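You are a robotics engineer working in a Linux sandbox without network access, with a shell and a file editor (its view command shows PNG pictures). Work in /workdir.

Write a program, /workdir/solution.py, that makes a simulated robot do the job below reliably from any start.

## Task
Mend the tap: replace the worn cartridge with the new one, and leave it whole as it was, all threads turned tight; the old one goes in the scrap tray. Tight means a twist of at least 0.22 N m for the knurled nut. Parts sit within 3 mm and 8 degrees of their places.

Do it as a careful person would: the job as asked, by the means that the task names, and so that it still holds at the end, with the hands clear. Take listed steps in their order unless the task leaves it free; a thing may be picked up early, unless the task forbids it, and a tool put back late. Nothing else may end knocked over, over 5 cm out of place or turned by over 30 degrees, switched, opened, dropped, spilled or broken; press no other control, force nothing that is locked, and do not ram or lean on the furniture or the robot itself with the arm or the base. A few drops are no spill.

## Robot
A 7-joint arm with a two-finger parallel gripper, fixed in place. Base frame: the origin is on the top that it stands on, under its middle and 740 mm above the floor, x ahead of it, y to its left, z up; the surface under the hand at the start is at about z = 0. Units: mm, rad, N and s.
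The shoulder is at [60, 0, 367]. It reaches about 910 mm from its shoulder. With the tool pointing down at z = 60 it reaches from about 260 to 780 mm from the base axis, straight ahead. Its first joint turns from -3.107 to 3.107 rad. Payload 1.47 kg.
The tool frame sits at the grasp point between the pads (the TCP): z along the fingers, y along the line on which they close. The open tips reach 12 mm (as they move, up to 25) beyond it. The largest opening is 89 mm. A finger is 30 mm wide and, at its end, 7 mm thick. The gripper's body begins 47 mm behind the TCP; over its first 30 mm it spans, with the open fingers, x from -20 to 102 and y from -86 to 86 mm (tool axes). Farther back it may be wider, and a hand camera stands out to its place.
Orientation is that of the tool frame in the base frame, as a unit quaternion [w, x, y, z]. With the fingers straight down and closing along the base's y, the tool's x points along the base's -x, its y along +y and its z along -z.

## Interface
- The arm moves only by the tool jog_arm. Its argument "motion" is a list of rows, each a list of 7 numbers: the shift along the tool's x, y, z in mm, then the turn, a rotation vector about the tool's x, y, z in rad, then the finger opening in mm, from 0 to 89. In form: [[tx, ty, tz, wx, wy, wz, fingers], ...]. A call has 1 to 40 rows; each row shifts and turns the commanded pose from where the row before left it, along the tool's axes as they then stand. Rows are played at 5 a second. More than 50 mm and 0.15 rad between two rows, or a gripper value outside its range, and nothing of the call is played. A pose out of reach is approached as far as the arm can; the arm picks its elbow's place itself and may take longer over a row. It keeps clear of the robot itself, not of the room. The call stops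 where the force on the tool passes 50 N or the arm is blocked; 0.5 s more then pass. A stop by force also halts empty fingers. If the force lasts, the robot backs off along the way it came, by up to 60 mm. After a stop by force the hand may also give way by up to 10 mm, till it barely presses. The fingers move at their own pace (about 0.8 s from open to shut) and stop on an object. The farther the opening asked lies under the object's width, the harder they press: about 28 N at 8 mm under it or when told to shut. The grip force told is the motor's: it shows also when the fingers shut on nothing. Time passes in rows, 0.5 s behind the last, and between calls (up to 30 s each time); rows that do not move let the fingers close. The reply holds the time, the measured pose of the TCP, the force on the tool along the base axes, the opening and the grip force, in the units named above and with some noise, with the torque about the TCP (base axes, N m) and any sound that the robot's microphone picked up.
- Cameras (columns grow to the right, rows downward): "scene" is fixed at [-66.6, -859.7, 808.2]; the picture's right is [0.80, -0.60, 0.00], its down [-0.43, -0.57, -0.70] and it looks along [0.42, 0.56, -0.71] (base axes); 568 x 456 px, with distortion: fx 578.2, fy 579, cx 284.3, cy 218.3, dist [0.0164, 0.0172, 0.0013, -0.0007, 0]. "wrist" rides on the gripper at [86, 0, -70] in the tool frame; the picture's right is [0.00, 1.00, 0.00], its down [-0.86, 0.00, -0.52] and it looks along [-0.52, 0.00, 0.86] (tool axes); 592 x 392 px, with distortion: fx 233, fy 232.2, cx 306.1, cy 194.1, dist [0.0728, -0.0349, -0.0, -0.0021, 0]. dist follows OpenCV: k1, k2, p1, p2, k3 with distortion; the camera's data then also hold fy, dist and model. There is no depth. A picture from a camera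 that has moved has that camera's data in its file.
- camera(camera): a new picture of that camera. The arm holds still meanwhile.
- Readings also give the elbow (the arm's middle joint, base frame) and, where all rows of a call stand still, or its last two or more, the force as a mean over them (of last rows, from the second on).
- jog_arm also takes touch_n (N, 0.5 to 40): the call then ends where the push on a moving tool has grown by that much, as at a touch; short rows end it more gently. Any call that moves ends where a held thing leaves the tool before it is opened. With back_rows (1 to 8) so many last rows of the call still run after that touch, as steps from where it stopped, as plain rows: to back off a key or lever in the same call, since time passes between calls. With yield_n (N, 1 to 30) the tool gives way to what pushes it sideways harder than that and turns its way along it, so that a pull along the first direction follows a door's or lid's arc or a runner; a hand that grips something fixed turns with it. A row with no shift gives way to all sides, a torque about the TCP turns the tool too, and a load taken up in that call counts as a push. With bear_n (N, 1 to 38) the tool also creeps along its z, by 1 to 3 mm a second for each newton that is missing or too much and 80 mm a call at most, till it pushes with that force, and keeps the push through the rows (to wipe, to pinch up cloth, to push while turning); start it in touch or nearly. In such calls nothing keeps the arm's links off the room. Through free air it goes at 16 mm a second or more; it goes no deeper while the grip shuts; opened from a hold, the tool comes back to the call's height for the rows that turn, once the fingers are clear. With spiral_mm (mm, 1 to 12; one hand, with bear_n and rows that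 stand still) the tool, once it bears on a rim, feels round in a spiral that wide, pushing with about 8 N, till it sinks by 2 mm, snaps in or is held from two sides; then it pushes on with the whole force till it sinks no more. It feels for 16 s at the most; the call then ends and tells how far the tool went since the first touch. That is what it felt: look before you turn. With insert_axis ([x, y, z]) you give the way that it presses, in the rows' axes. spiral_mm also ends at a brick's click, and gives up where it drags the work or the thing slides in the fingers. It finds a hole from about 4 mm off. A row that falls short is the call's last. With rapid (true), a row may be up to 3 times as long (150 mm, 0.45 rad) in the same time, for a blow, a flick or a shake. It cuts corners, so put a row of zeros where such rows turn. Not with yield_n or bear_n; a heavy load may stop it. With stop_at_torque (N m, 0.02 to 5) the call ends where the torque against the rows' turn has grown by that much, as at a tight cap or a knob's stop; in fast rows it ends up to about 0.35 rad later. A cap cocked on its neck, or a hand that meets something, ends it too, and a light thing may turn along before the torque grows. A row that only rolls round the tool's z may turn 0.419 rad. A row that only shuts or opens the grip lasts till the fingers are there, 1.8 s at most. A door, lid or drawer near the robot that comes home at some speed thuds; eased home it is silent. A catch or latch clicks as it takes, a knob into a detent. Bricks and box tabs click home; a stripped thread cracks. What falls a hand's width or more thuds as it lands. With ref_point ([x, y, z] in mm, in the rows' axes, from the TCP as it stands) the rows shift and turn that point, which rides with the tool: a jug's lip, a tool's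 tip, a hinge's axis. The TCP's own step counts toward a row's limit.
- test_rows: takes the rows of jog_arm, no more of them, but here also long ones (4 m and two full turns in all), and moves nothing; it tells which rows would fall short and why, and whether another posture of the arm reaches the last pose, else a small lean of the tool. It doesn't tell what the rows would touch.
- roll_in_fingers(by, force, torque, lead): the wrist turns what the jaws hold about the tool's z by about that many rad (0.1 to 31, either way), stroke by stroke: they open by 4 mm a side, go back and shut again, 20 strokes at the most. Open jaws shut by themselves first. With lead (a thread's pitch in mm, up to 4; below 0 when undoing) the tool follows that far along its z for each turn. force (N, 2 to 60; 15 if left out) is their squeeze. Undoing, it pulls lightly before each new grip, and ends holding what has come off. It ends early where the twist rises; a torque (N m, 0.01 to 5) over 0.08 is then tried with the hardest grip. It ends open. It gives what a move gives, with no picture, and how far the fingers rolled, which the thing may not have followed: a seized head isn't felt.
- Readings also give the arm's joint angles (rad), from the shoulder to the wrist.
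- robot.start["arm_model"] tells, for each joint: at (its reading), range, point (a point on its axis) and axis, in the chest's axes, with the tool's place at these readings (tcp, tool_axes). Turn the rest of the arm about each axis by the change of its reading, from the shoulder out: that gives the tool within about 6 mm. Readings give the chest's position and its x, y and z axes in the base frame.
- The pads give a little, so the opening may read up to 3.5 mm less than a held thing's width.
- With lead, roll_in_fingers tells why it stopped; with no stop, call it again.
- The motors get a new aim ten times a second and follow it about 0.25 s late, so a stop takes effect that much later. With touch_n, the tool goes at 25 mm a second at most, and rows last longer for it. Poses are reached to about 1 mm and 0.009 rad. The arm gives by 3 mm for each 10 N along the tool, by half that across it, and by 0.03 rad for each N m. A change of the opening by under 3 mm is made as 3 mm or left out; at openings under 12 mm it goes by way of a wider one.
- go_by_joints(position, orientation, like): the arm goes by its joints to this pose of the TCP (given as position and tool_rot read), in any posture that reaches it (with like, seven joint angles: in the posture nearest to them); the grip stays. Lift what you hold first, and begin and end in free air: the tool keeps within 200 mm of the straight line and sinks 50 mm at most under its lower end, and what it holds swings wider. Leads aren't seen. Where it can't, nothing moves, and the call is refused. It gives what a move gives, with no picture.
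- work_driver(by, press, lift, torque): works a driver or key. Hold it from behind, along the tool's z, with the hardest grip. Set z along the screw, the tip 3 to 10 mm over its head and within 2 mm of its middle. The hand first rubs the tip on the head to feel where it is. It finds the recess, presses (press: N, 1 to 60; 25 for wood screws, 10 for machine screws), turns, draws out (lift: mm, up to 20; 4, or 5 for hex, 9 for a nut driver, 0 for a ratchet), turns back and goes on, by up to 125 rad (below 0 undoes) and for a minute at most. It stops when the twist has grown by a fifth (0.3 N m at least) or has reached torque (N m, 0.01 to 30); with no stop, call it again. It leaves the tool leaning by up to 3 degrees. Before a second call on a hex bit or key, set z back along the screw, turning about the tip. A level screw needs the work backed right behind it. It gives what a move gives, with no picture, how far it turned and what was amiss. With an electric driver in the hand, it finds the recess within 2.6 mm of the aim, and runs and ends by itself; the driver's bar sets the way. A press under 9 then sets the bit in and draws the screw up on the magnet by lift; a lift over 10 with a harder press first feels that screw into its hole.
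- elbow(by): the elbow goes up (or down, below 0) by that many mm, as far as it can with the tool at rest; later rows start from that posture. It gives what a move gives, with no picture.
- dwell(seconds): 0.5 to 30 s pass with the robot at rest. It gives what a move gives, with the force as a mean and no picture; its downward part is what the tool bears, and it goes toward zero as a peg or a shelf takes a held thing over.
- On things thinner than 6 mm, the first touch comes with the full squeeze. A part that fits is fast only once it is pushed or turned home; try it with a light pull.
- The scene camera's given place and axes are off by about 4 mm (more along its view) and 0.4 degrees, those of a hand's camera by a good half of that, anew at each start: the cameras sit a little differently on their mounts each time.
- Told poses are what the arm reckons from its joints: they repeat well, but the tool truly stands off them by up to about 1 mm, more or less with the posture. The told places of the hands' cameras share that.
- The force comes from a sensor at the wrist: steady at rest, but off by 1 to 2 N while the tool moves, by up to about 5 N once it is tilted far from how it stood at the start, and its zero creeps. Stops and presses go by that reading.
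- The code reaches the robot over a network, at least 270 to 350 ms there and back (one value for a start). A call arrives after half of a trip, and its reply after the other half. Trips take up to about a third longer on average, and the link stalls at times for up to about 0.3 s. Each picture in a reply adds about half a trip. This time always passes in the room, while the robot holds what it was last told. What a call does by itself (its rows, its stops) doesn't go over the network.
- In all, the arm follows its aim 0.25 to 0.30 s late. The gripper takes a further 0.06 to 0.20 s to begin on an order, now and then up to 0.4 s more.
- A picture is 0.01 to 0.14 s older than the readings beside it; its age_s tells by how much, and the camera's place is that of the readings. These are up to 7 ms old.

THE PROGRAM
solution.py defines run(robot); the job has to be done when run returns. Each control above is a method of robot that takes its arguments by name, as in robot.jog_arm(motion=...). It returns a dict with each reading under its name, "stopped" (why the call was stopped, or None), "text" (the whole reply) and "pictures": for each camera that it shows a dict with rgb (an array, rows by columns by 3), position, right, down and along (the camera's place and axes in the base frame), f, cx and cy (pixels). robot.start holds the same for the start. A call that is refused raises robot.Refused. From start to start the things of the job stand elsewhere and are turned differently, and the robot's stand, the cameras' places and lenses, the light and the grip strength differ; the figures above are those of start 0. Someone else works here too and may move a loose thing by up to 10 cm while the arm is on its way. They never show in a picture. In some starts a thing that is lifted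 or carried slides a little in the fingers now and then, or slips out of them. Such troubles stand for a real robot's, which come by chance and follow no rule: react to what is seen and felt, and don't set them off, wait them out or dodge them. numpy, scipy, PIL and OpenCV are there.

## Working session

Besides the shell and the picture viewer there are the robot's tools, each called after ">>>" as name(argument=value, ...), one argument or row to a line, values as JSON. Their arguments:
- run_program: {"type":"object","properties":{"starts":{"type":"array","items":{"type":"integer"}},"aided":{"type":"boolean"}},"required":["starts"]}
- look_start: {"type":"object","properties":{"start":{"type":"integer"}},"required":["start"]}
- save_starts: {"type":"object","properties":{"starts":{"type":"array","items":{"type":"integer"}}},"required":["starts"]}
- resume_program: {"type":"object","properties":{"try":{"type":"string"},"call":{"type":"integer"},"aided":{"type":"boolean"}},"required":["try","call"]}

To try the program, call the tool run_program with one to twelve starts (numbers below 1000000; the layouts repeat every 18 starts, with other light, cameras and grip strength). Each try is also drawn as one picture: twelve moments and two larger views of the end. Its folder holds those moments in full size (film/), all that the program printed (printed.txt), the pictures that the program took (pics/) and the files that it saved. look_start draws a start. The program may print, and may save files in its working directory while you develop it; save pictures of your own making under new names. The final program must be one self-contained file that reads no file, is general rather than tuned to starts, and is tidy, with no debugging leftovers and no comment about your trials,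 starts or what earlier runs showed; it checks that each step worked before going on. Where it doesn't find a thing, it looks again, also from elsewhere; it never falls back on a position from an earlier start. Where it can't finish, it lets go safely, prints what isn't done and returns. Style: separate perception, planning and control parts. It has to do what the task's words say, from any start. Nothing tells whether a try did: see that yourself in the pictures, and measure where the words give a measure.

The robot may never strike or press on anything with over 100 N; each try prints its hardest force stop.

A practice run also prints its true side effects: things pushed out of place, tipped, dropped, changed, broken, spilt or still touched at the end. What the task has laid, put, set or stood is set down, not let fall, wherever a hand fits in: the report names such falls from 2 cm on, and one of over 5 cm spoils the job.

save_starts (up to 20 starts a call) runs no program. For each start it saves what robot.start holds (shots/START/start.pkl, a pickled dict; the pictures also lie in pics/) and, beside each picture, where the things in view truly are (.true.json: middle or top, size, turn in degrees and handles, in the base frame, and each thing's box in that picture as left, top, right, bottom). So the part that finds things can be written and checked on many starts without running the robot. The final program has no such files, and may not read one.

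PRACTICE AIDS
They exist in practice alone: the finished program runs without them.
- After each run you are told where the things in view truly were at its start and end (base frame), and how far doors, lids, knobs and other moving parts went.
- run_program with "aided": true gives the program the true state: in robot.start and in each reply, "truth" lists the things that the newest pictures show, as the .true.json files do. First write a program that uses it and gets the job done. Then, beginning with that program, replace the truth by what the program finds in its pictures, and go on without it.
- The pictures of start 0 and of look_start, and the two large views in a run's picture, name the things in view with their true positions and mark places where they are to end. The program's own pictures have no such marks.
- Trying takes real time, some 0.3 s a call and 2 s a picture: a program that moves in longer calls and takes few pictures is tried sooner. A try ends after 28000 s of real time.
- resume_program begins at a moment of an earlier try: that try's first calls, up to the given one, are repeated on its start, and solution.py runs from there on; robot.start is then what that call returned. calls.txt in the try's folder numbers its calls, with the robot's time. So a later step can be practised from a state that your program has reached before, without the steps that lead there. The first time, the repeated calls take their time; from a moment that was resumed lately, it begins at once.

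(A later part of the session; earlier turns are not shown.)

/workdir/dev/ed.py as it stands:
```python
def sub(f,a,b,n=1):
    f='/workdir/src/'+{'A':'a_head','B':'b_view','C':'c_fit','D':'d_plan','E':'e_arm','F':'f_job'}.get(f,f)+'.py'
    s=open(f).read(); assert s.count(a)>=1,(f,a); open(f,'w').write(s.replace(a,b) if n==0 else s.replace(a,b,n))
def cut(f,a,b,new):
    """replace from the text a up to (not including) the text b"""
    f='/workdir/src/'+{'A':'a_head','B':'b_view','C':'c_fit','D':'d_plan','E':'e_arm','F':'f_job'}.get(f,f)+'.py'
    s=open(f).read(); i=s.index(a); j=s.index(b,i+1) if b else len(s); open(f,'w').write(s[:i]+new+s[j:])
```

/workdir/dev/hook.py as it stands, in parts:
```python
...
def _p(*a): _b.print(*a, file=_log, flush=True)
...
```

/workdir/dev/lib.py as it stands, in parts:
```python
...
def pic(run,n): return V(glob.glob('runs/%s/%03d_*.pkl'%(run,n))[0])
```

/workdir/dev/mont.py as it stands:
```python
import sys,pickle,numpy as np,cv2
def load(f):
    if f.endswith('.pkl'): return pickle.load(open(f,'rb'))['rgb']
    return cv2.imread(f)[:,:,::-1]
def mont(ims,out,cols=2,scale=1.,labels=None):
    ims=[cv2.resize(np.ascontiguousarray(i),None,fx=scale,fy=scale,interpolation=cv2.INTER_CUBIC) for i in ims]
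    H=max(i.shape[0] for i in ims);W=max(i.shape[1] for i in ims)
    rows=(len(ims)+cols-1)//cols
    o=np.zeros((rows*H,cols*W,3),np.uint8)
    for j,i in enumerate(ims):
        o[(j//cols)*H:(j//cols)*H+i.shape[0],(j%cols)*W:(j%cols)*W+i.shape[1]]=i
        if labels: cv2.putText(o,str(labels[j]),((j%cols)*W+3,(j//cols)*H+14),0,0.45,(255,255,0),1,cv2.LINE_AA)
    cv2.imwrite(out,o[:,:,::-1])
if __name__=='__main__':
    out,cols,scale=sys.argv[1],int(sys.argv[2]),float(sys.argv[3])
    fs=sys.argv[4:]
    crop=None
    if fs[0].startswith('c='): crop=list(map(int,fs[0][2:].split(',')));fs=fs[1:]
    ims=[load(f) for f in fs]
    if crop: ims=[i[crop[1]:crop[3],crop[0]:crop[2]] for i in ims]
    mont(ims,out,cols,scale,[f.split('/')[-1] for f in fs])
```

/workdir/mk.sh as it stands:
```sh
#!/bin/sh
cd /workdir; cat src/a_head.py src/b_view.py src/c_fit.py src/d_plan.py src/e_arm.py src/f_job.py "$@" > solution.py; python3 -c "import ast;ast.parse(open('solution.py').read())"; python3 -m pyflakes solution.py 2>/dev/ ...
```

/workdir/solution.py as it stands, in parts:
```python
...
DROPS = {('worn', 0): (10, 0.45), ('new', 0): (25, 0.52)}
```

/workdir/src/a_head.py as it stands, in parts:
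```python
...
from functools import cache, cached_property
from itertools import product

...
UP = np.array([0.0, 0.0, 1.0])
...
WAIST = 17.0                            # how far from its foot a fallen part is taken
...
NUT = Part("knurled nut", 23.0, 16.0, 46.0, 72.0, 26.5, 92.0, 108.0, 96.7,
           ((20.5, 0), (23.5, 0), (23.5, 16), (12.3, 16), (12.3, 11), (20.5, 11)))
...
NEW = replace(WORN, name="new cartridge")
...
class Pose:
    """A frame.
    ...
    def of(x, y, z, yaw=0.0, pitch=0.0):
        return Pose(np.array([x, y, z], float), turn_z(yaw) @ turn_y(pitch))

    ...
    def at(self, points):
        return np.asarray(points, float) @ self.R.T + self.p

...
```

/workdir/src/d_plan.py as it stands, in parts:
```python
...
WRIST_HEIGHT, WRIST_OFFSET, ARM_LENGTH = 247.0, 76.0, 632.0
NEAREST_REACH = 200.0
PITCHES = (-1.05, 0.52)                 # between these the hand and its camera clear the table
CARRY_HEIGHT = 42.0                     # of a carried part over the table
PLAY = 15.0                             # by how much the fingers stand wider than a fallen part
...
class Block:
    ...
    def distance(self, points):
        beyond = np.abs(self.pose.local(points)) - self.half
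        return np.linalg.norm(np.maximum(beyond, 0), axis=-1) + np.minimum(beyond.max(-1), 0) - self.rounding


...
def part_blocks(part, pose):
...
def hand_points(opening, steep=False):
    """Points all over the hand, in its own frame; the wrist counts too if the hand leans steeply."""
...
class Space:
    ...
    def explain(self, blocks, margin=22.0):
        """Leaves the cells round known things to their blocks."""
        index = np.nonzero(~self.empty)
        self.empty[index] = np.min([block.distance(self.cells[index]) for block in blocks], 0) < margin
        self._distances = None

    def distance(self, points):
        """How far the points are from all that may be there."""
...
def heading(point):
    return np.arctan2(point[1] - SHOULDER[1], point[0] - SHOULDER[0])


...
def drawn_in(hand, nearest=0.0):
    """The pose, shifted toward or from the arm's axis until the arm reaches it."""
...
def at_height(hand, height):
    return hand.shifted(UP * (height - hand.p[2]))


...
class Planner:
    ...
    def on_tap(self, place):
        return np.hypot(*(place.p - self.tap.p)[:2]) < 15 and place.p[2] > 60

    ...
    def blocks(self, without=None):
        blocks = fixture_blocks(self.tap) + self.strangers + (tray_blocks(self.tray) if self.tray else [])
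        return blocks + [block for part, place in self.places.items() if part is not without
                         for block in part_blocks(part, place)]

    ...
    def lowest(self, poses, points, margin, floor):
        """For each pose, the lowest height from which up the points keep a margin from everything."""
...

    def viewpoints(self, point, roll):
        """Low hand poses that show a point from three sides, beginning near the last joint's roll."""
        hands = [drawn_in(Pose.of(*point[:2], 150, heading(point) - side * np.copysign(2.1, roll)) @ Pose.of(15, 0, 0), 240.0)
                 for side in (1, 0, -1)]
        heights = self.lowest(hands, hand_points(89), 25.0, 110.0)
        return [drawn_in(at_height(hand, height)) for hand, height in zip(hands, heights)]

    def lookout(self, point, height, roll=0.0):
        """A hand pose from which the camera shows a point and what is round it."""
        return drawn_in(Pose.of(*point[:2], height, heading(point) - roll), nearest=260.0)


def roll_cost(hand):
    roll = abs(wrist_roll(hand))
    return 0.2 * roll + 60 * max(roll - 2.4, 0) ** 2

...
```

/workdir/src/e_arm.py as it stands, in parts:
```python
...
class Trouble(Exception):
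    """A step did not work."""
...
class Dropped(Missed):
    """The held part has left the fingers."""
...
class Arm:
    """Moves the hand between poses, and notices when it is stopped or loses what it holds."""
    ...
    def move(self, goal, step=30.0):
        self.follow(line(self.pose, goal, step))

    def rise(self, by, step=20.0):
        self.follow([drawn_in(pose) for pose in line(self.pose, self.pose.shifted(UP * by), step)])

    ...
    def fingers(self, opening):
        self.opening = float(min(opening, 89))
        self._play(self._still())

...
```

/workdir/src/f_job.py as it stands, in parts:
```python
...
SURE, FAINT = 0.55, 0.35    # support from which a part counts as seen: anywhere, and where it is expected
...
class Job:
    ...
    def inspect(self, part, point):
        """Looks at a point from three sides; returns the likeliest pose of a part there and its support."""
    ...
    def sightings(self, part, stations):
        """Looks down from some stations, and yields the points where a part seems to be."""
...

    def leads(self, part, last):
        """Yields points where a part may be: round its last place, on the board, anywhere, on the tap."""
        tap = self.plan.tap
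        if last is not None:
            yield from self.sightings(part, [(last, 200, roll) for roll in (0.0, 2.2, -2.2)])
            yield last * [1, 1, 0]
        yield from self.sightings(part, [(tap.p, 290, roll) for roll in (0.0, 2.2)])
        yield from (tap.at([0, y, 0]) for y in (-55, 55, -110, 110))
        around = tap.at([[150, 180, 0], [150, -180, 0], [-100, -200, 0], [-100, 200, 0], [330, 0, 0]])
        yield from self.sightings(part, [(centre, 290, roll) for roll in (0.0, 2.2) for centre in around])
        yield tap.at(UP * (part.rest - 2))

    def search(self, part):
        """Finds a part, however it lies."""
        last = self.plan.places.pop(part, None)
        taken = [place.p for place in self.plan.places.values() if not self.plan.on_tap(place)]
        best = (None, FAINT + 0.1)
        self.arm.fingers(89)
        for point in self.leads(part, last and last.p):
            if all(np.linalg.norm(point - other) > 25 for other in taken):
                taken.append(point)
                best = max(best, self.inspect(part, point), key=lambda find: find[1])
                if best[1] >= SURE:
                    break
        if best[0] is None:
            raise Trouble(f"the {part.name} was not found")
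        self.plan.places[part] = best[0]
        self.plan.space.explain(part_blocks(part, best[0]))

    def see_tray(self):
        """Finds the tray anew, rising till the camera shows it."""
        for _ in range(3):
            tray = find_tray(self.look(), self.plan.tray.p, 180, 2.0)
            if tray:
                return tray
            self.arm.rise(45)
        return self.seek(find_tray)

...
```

View /tmp/m2.png

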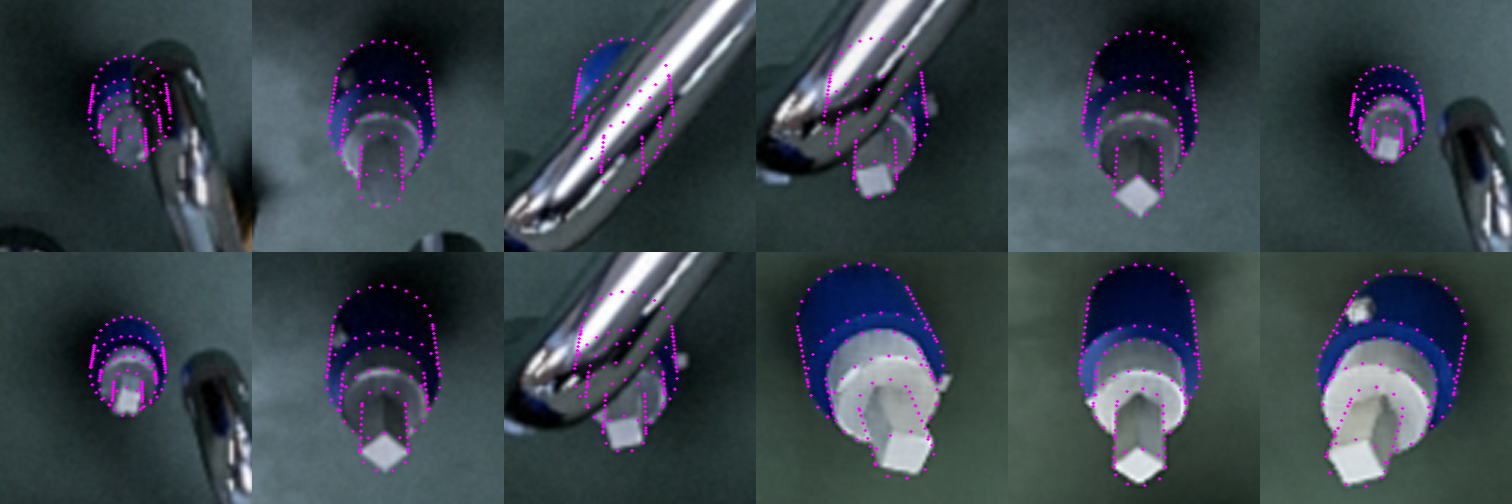

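View /tmp/m.png

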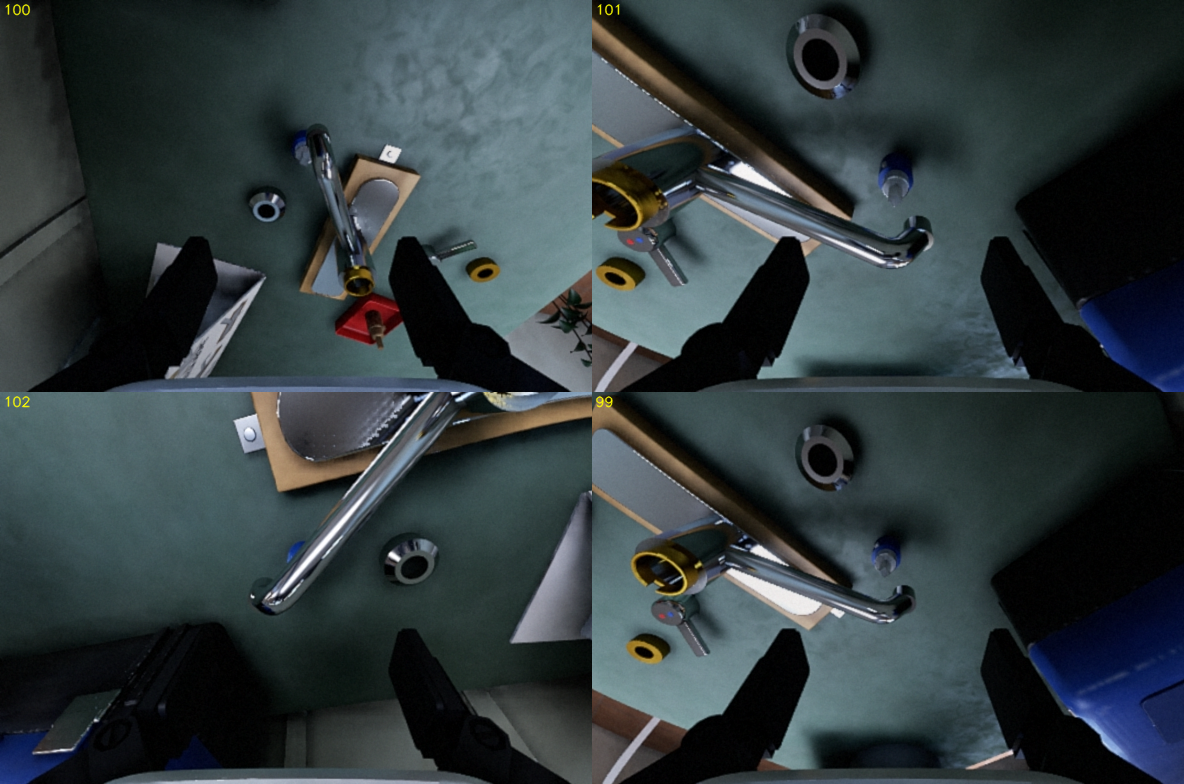

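```bash
cd /workdir; cat > /tmp/e.py <<'E'
exec(open('/workdir/dev/ed.py').read())
cut('D','    def viewpoints(','    def lookout(','''    def viewpoints(self, point, roll):
        """Low hand poses that show a point freely from three sides, beginning near the last joint's roll."""
        rolls = np.linspace(1, -1, 9) * np.copysign(2.3, roll)
        hands = [drawn_in(Pose.of(*point[:2], 150, heading(point) - roll) @ Pose.of(15, 0, 0), 240.0) for roll in rolls]
        heights = self.lowest(hands, hand_points(89), 25.0, point[2] + 110)
        hands = [drawn_in(at_height(hand, height)) for hand, height in zip(hands, heights)]
        sights = np.array([np.linspace(point + UP * WAIST, hand.at(CAMERA_AT), 30)[5:] for hand in hands])
        room = np.min([block.distance(sights) for block in self.blocks()], (0, 2))
        faults = np.clip(20 - room, 0, 25) / 10 + heights / 80

        def worth(trio):
            return np.sqrt(np.diff(trio)).sum() - faults[list(trio)].sum()
        return [hands[index] for index in max(combinations(range(len(hands)), 3), key=worth)]

''')
sub('D','''NEAREST_REACH = 200.0
''','''NEAREST_REACH = 200.0
CAMERA_AT = np.array([86.0, 0.0, 70.0])     # in the hand's frame
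''')
sub('A','import product','import combinations, product')
cut('F','    def leads(','    def see_tray(','''    def leads(self, part, last):
        """Yields points where a part may be: round its last place, anywhere, on the board, on the tap."""
        tap = self.plan.tap
        if last is not None:
            yield from self.sightings(part, [(last, 200, roll) for roll in (0.0, 2.2, -2.2)])
            yield last * [1, 1, 0]
        around = tap.at([[0, 0, 0], [150, 180, 0], [150, -180, 0], [-100, -200, 0], [-100, 200, 0], [330, 0, 0]])
        yield from self.sightings(part, [(centre, 290, roll) for roll in (0.0, 2.2) for centre in around])
        yield from (tap.at([0, y, 0]) for y in (-55, 55, -110, 110))
        yield tap.at(UP * (part.rest - 2))

    def search(self, part):
        """Finds a part, however it lies."""
        last = self.plan.places.pop(part, None)
        taken = [place.p for place in self.plan.places.values() if not self.plan.on_tap(place)]
        enough = FAINT if part in (NUT, NEW) else SURE      # little else has the colours of these two
        best = (None, 0.75 * enough)
        self.arm.fingers(89)
        for point in self.leads(part, last and last.p):
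            if all(np.linalg.norm(point - other) > 25 for other in taken):
                taken.append(point)
                best = max(best, self.inspect(part, point), key=lambda find: find[1])
                if best[1] >= enough:
                    break
        if best[0] is None:
            raise Trouble(f"the {part.name} was not found")
        self.plan.places[part] = best[0]
        self.plan.space.explain(part_blocks(part, best[0]))

''')
E
python3 /tmp/e.py
cat > dev/x3.py <<'E'

# forced drops: the part is laid over (steep pitch) or let go in the middle of chosen carries
_F = dict(k=0)
_follow0 = Arm.follow
def _follow(self, poses):
    if self.holding and len(poses) > 4 and _sys._getframe(1).f_code.co_name == 'travel':
        key = (self.holding.name.split()[0], _F.setdefault(self.holding.name, 0)); _F[self.holding.name] += 1
        if key in DROPS:
            rng = np.random.default_rng(int(abs(self.pose.p[0] * 1000)) % 100000)
            lift, tilt = DROPS[key]
            n = int(rng.integers(2, len(poses) - 1)); part = self.holding
            _follow0(self, poses[:n]); self.rise(lift + 1)
            if tilt:
                tilt = -abs(tilt) if np.cos(self.pose.yaw - heading(self.pose.p)) > 0 else abs(tilt)
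                self.move(drawn_in(Pose.of(*self.pose.p, self.pose.yaw, tilt)))
            _p('FORCED DROP', part.name, self.pose.p)
            self.holding = None
            self.fingers(part.opening)
            raise Dropped(part)
    return _follow0(self, poses)
Arm.follow = _follow
E
cp dev/x3.py /tmp/x.py; echo "DROPS = {('knurled', 0): (30, 0.9), ('dome', 0): (30, 0.9), ('new', 0): (15, 0.85), ('handle', 0): (30, 0.8)}" >> /tmp/x.py; ./mk.sh dev/hook.py /tmp/x.py
```

```text
(no output)
```

>>> run_program(
  starts=[101,103,105],
  aided=true,
)

```text
start 101: the program ran to its end; ended at 4756 s after 1516 calls; force stops 0; side effects: none; picture: runs/032_start101/film.png
truly, at the start (base frame, mm): new cartridge middle [578.0, -9.0, 33.0], turned 134.0 degrees; dome cover middle [583.0, 195.0, 104.0], turned -135.0 degrees; tap handle middle [564.0, 214.0, 138.0], turned -135.0 degrees; scrap top [632.0, 419.0, 4.0], turned -146.0 degrees; tool box lid middle [459.0, -317.0, 167.0], turned to -0.0 degrees (shut 0.0, open 105.0); tool box middle [460.0, -318.0, 62.0], turned -135.0 degrees
truly, at the end (base frame, mm): new cartridge middle [583.0, 195.0, 105.0], turned -135.0 degrees; knurled nut middle [583.0, 195.0, 100.0], turned -126.0 degrees; dome cover middle [583.0, 195.0, 104.0], turned -77.0 degrees; tap handle middle [420.0, 330.0, 16.0], turned 104.0 degrees; worn cartridge middle [625.0, 422.0, 37.0], turned -145.0 degrees; scrap top [632.0, 419.0, 4.0], turned -146.0 degrees; scrap tray middle [632.0, 419.0, 13.0], turned -146.0 degrees; tap leaflet middle [983.0, 259.0, 133.0], turned -144.0 degrees
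truly, parts that move: tool box lid turns from 0 (shut) to 105 (open) degrees: -0 at the start, -0 to -0 on the way, -0 at the end
Mishap: the handle slipped out of the fingers.
Mishap: the dome cover slipped out of the fingers.
Mishap: the knurled nut slipped out of the fingers.
Mishap: the new cartridge slipped out of the fingers.
Mishap: the handle was not reached.
Mishap: the handle was not reached.
Mishap: the handle was not where the fingers reached for it.
Mishap: the handle slipped out of the fingers.
Mishap: the handle was not found.
Gave up pressing on the handle: the handle was not found.
Not done: pressing on the handle.
t 4755.6 looks 607 cpu 653

start 103: the program ran to its end; ended at 2805 s after 1050 calls; force stops 0; side effects: none; picture: runs/032_start103/film.png
truly, at the start (base frame, mm): new cartridge middle [350.0, 50.0, 33.0], turned 148.0 degrees; dome cover middle [407.0, -53.0, 104.0], turned -135.0 degrees; tap handle middle [387.0, -34.0, 138.0], turned -135.0 degrees; scrap top [557.0, 192.0, 4.0], turned -121.0 degrees; scrap tray middle [557.0, 192.0, 13.0], turned -121.0 degrees
truly, at the end (base frame, mm): new cartridge middle [347.0, -13.0, 33.0], turned -137.0 degrees; knurled nut middle [285.0, -57.0, 8.0], turned -37.0 degrees; dome cover middle [379.0, 123.0, 14.0], turned 172.0 degrees; tap handle middle [268.0, 12.0, 14.0], turned 79.0 degrees; worn cartridge middle [536.0, 163.0, 37.0], turned 88.0 degrees; scrap top [557.0, 192.0, 4.0], turned -121.0 degrees; tap leaflet middle [672.0, -69.0, 133.0], turned -120.0 degrees; scrap tray middle [557.0, 192.0, 13.0], turned -121.0 degrees
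Mishap: the handle slipped out of the fingers.
Mishap: the dome cover slipped out of the fingers.
Mishap: the knurled nut slipped out of the fingers.
Mishap: the new cartridge slipped out of the fingers.
Mishap: the new cartridge does not stay standing in its place.
Mishap: the new cartridge does not stay standing in its place.
Mishap: the new cartridge does not stay standing in its place.
Mishap: the new cartridge does not stay standing in its place.
Gave up fitting the new cartridge: the new cartridge does not stay standing in its place.
Not done: fitting the new cartridge; tightening the nut; pressing on the dome cover; pressing on the handle.
t 2804.4 looks 398 cpu 276

start 105: the program ran to its end; ended at 1319 s after 351 calls; force stops 0; side effects: none; picture: runs/032_start105/film.png
truly, at the start (base frame, mm): new cartridge middle [177.0, 298.0, 33.0], turned 72.0 degrees; dome cover middle [325.0, 500.0, 104.0], turned -90.0 degrees; tap handle middle [298.0, 500.0, 138.0], turned -90.0 degrees; scrap top [219.0, 761.0, 4.0], turned -90.0 degrees
truly, at the end (base frame, mm): new cartridge middle [324.0, 500.0, 105.0], turned -91.0 degrees; knurled nut middle [325.0, 500.0, 100.0], turned -161.0 degrees; dome cover middle [404.0, 432.0, 14.0], turned 90.0 degrees; tap handle middle [231.0, 532.0, 16.0], turned -143.0 degrees; tap leaflet middle [528.0, 814.0, 133.0], turned -74.0 degrees; tool box lid middle [599.0, 50.0, 167.0], turned to -0.0 degrees (shut 0.0, open 105.0); scrap tray middle [219.0, 761.0, 13.0], turned -90.0 degrees
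truly, parts that move: tool box lid turns from 0 (shut) to 105 (open) degrees: -0 at the start, -0 to -0 on the way, -0 at the end
Mishap: the handle slipped out of the fingers.
Mishap: the dome cover slipped out of the fingers.
Mishap: the knurled nut slipped out of the fingers.
Mishap: the nut does not come off.
Mishap: the knurled nut slipped out of the fingers.
Mishap: the new cartridge slipped out of the fingers.
Mishap: the dome cover was not reached.
Mishap: the dome cover was not reached.
Mishap: the dome cover was not reached.
Mishap: the dome cover was not reached.
Mishap: the dome cover was not reached.
Gave up pressing on the dome cover: the dome cover was not reached.
Not done: pressing on the dome cover; pressing on the handle.
t 1319.2 looks 79 cpu 90
```

```bash
cd /workdir; for r in 101 103 105; do echo "=== $r"; grep "body \|FORCED\|PRINT" runs/032_start$r/log.txt | sed 's/^ *//' | cut -c1-150 | awk 'NR<=24'; done
```

```text
=== 101
FORCED DROP handle [522.  256.7 156.3]
PRINT Mishap: the handle slipped out of the fingers.
| #9 body handle [282.1 496.5   0. ] sup 0.20 tilt 90 TRUE (177, array([-250.3,  191.6,   84.3]))
| #12 body handle [598.1 312.5   0. ] sup 0.27 tilt 25 TRUE (177, array([126.4, -53.7,  33.8]))
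| #16 body handle [278.1 348.5   0. ] sup 0.15 tilt 94 TRUE (177, array([-253.2,   46.8,   84.4]))
| #19 body handle [502.1 324.5   0. ] sup 0.65 tilt 177 TRUE (177, array([ 21. , -18.5,  -1.5]))
FORCED DROP dome cover [646.9 130.2 171.5]
PRINT Mishap: the dome cover slipped out of the fingers.
| #24 body dome cover [685.7 165.7  -0. ] sup 0.65 tilt 1 TRUE (0, array([-0.3, -0.5, -0.4]))
FORCED DROP knurled nut [678.3  50.2 100.7]
PRINT Mishap: the knurled nut slipped out of the fingers.
| #30 body knurled nut [711.4  21.6  -0. ] sup 0.74 tilt 0 TRUE (0, array([ 0.3, -0.5, -0.7]))
| #39 body worn cartridge [618.1 412.3   0. ] sup 0.63 tilt 0 TRUE (0, array([ 1.4, -1.9, -0.5]))
FORCED DROP new cartridge [639.3 131.7 148.5]
PRINT Mishap: the new cartridge slipped out of the fingers.
| #48 body new cartridge [635.5  92.1   0. ] sup 0.72 tilt 91 TRUE (90, array([-0.9, -0.2, -2.3]))
| #53 body new cartridge [406.  214.8   0. ] sup 0.70 tilt 90 TRUE (90, array([-0.3, -0.9, -2.3]))
| #58 body new cartridge [423.5 433.5  -0. ] sup 0.72 tilt 1 TRUE (0, array([ 2.1,  0.7, -0.4]))
| #87 body handle [237.5 444.5   0. ] sup 0.16 tilt 89 TRUE (90, array([-208.4,  137.3,   82.7]))
| #90 body handle [261.5 496.5   0. ] sup 0.27 tilt 88 TRUE (90, array([-189.3,  190.4,   73.4]))
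| #94 body handle [433.5 332.5   0. ] sup 0.38 tilt 24 TRUE (90, array([ 10.7, -23.2,   8.6]))
| #97 body handle [205.5 332.5   0. ] sup 0.16 tilt 90 TRUE (90, array([-244. ,  -37.2,   83. ]))
| #101 body handle [353.5 316.5   0. ] sup 0.08 tilt 45 TRUE (90, array([-47. ,   7.2,  33.9]))
| #104 body handle [575.9 214.8  -0. ] sup 0.39 tilt 91 TRUE (90, array([ 172.6, -153. ,   79.8]))
=== 103
FORCED DROP handle [345.7  16.  163.2]
PRINT Mishap: the handle slipped out of the fingers.
| #9 body handle [285.8   4.    0. ] sup 0.67 tilt 178 TRUE (177, array([26.5, -6.3, -1. ]))
FORCED DROP dome cover [312.9 132.4  99.2]
PRINT Mishap: the dome cover slipped out of the fingers.
| #14 body dome cover [378.3 122.4   0. ] sup 0.69 tilt 0 TRUE (0, array([ 0.1, -0.1,  0.6]))
FORCED DROP knurled nut [334.5  33.4 139. ]
PRINT Mishap: the knurled nut slipped out of the fingers.
| #20 body knurled nut [284.1 -57.9  -0. ] sup 0.75 tilt 0 TRUE (0, array([ 0.3, -0.4,  1.3]))
| #28 body worn cartridge [530.6 158.1   0. ] sup 0.67 tilt 0 TRUE (0, array([-1.3, -0.7,  0.8]))
FORCED DROP new cartridge [357.6  -4.4 185.5]
PRINT Mishap: the new cartridge slipped out of the fingers.
| #37 body new cartridge [346.  -14.4   0. ] sup 0.70 tilt 1 TRUE (0, array([ 0.7, -0.9,  0.9]))
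| #46 body new cartridge [346.2 -14.3   0. ] sup 0.70 tilt 0 TRUE (0, array([ 0.7, -1. ,  0.7]))
| #55 body new cartridge [346.1 -14.7  -0. ] sup 0.59 tilt 1 TRUE (0, array([-0. , -1.1,  0.7]))
| #64 body new cartridge [346.2 -14.4  -0. ] sup 0.71 tilt 0 TRUE (0, array([ 0.7, -1.1,  0.6]))
| #73 body new cartridge [346.2 -14.7   0. ] sup 0.66 tilt 0 TRUE (0, array([ 0.6, -1. ,  1.2]))
| #82 body new cartridge [346.1 -14.3  -0. ] sup 0.72 tilt 1 TRUE (0, array([ 0.5, -0.7,  1.5]))
| #91 body new cartridge [346.3 -14.4  -0. ] sup 0.67 tilt 1 TRUE (0, array([ 0.6, -0.9,  1.5]))
| #100 body new cartridge [346.1 -14.2   0. ] sup 0.70 tilt 0 TRUE (0, array([ 0.6, -1.1,  1. ]))
| #109 body new cartridge [346.2 -14.4  -0. ] sup 0.68 tilt 0 TRUE (0, array([ 0.7, -0.9,  0.9]))
| #118 body new cartridge [346.1 -14.5  -0. ] sup 0.70 tilt 0 TRUE (0, array([ 0.7, -1. ,  1.5]))
| #127 body new cartridge [346.2 -14.5   0. ] sup 0.72 tilt 0 TRUE (0, array([ 0.5, -0.9,  1.3]))
PRINT Mishap: the new cartridge does not stay standing in its place.
=== 105
FORCED DROP handle [234.9 499.7 127.5]
PRINT Mishap: the handle slipped out of the fingers.
| #9 body handle [247.8 509.8  -0. ] sup 0.57 tilt 1 TRUE (0, array([ 17.1, -22.5,  -0.1]))
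FORCED DROP dome cover [406.2 499.7 190.3]
PRINT Mishap: the dome cover slipped out of the fingers.
| #14 body dome cover [401.9 440.1   0. ] sup 0.67 tilt 180 TRUE (180, array([ 0.6, -0. , -0.6]))
PRINT Mishap: the knurled nut slipped out of the fingers.
PRINT Mishap: the nut does not come off.
FORCED DROP knurled nut [220.4 501.7 112.9]
PRINT Mishap: the knurled nut slipped out of the fingers.
| #23 body knurled nut [188.4 553.8   0. ] sup 0.69 tilt 22 TRUE (22, array([ 0.3, -0.5,  0.2]))
| #31 body worn cartridge [217.9 728.8   0. ] sup 0.63 tilt 0 TRUE (0, array([ 1.3, -0.3, -0.1]))
PRINT Mishap: the new cartridge slipped out of the fingers.
| #40 body new cartridge [231.5 454.1  -0. ] sup 0.67 tilt 0 TRUE (0, array([ 1.1,  0.9, -0.3]))
| #53 body knurled nut [124.8 499.9  -0. ] sup 0.75 tilt 1 TRUE (0, array([ 0.5, -0.4, -0.3]))
PRINT Mishap: the dome cover was not reached.
| #65 body dome cover [404.6 428.    0. ] sup 0.70 tilt 180 TRUE (180, array([ 0.4, -0.1, -0.9]))
PRINT Mishap: the dome cover was not reached.
| #69 body dome cover [404.4 428.    0. ] sup 0.70 tilt 180 TRUE (180, array([ 0.4,  0.1, -0.8]))
PRINT Mishap: the dome cover was not reached.
| #73 body dome cover [404.4 432.2   0. ] sup 0.70 tilt 180 TRUE (180, array([ 0.5,  0.1, -0.7]))
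PRINT Mishap: the dome cover was not reached.
| #77 body dome cover [404.5 432.2   0. ] sup 0.69 tilt 180 TRUE (180, array([ 0.4,  0.1, -0.7]))
PRINT Mishap: the dome cover was not reached.
```

```bash
cd /workdir; awk '/#37 body/{f=1} f{print; n++} n>22{exit}' runs/032_start103/log.txt | cut -c1-160; echo ====; awk '/knurled nut slipped/&&!g{f=1;g=1} f{print; n++} n>30{exit}' runs/032_start105/log.txt | cut -c1-160 | grep -v RAISED; echo ===;  awk '/press_on/{f=1} f{print; n++} n>42{exit}' runs/032_start105/log.txt | cut -c1-160 | grep -v "RAISED\|travel t\|is_on\|-> False"; python3 - <<'E'
exec(open('dev/lib.py').read())
ims=[pic(r,n).rgb.astype(np.uint8) for r,n in (('032_start103',40),('032_start103',41),('032_start103',42),('032_start105',66),('032_start103',9),('032_start103',10))]
mont(ims,'/tmp/m.png',2,1)
E
```

```text
        | #37 body new cartridge [346.  -14.4   0. ] sup 0.70 tilt 1 TRUE (0, array([ 0.7, -0.9,  0.9]))
  fit_cartridge t=530
    put_on t=530 new cartridge
      take_loose t=530 new cartridge
        see_lug t=530
          travel t=530 [299.7 -11.8 190. ] y-3 p-0 r0.0
          spot t=541 new cartridge   130
            | #40 find new cartridge (130, 0.0) sup 0.87 [346.4 -14.2  -0. ] err [-1.6 -0.2 -0. ] -133deg tilt 0
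            -> True
          | #40 lug 0.08 err [-1.6 -0.2 -0. ] -157deg tilt 0
          travel t=541 [385.   60.2 190. ] y-117 p-0 r2.2
          spot t=547 new cartridge   130
            | #41 find new cartridge (130, 0.0) sup 0.85 [347.7 -13.1   0. ] err [-0.8 -0.8  0. ] -133deg tilt 0
            -> True
          | #41 lug 0.95 err [-0.8 -0.8  0. ] 1deg tilt 0
          -> True
        take_standing t=547 new cartridge
          choose t=547 
            -> [347.7 -13.1  62. ] y-31 p-0 r0.5
          travel t=550 [347.7 -13.1 150. ] y-31 p-0 r0.5
          | #42 fit new cartridge sup 0.81 moved [-1.3 -0.8 -0. ] tilt 0.0 err [-1.5 -0.7 -0. ] 1deg tilt 0
          | #43 fit new cartridge sup 0.67 moved [ 0.2  0.2 -0. ] tilt 0.0 err [-1.4 -0.4 -0. ] 1deg tilt 0
          | #44 fit new cartridge sup 0.21 moved [ 0.1  0.1 -0. ] tilt 0.0 err [-1.4 -0.2 -0. ] 1deg tilt 0
====
PRINT Mishap: the knurled nut slipped out of the fingers.
  recover t=304 
    fallen_onto_tap t=307 knurled nut [324.9 500.7 166.8] y-110 p0 r3.0
      | #19 fit knurled nut sup 0.69 moved [ 0.8  0.6 -1.1] tilt 1.9 err [-0.5  0.7 -0.4] 179deg tilt 0
      | #19 fit knurled nut sup 0.69 moved [  0.9   0.7 -12.4] tilt 1.8 err [-0.6  0.7 -0.4] 179deg tilt 0
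      | #19 fit knurled nut sup 0.07 moved [-4.1  0.9 -2.8] tilt 11.8 err [ 0.9 -4.1 21.2] 180deg tilt 0
      -> [325.  499.6  95.6] y180 p-0 r-2.1
  unscrew t=307
    reach_round t=307 knurled nut 
      travel t=309 [325.  499.6 177.1] y60 p-0 r0.0
    | stop: the grip shut on nothing [324.5 500.3 137.6] [ 0.7 -0.1  0. ] 23.5
    | stop: it turns too hard, or the strokes slip, at about 0.50 N m [325.1 500.6 139.3] [ 0.3  0.  -0.4] 35.5
    | stop: the grip shut on nothing [325.5 500.3 143.7] [0.1 0.8 0.6] 10.8
PRINT Mishap: the nut does not come off.
  recover t=610 
  unscrew t=613
    reach_round t=613 knurled nut 
      travel t=614 [325.  499.6 177.1] y60 p-0 r0.0
    | stop: it has come off its thread and is still held [324.6 499.8 129.1] [ 0.2 -0.2 -0.7] 46.0
    | #20 fit knurled nut sup 0.50 moved [ 0.  -0.  -1.1] tilt 0.0 err [ 0.3  0.2 -0.5] 30deg tilt 0
    note_grip t=669 knurled nut [325.  499.6 101.5] y180 p-0 r-2.1
      | #21 fit knurled nut sup 0.66 moved [-0.  -0.1  0. ] tilt 0.0 err [ 0.4 -0.2 -0.5] 30deg tilt 0
      | #21 fit knurled nut sup 0.65 moved [ 0.3  0.6 -0.6] tilt 0.6 err [-0.3 -0.3 -1. ] 30deg tilt 0
      held [ -0.1  -0.1 -27.6] y-60 p-0 r-2.1 gap 46.0
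    lift_clear t=672
    park t=676
      choose t=676 
        -> [125.  499.5  27.7] y-150 p-0 r-2.2
===
  press_on t=1147 dome cover
    put_on t=1147 dome cover
      take_loose t=1147 dome cover
        take_fallen t=1147 dome cover
          choose t=1147 
            -> [413.2 434.3  30.6] y15 p30 r0.6
          | stop: stopped in row 11: TOUCH [413.7 435.6 107.8] [1.2 0.5 0.6] 67.5
PRINT Mishap: the dome cover was not reached.
  recover t=1156 
    search t=1161 dome cover
      | #64 find dome cover (200, 0.0) sup 0.38 [411.2 440.6   0. ] err [11.2 -0.3 -0.1] 0deg tilt 180
      | #64 strays [[405.0, 428.0], [641.0, 372.0]] TRUE [404.0, 432.0, 14.0]
      inspect t=1165 dome cover 
        | #65 body dome cover [404.6 428.    0. ] sup 0.70 tilt 180 TRUE (180, array([ 0.4, -0.1, -0.9]))
  press_on t=1180 dome cover
    put_on t=1180 dome cover
      take_loose t=1180 dome cover
        take_fallen t=1180 dome cover
          choose t=1180 
            -> [413.1 434.2  30.6] y15 p30 r0.6
          | stop: stopped in row 11: TOUCH [414.1 434.7 107.5] [1.8 0.9 1.2] 67.5
PRINT Mishap: the dome cover was not reached.
  recover t=1194 
    search t=1200 dome cover
      | #68 find dome cover (200, 0.0) sup 0.37 [410.8 440.6  -0. ] err [11. -0.  0.] 0deg tilt 180
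      | #68 strays [[404.0, 428.0]] TRUE [404.0, 432.0, 14.0]
      inspect t=1204 dome cover 
```

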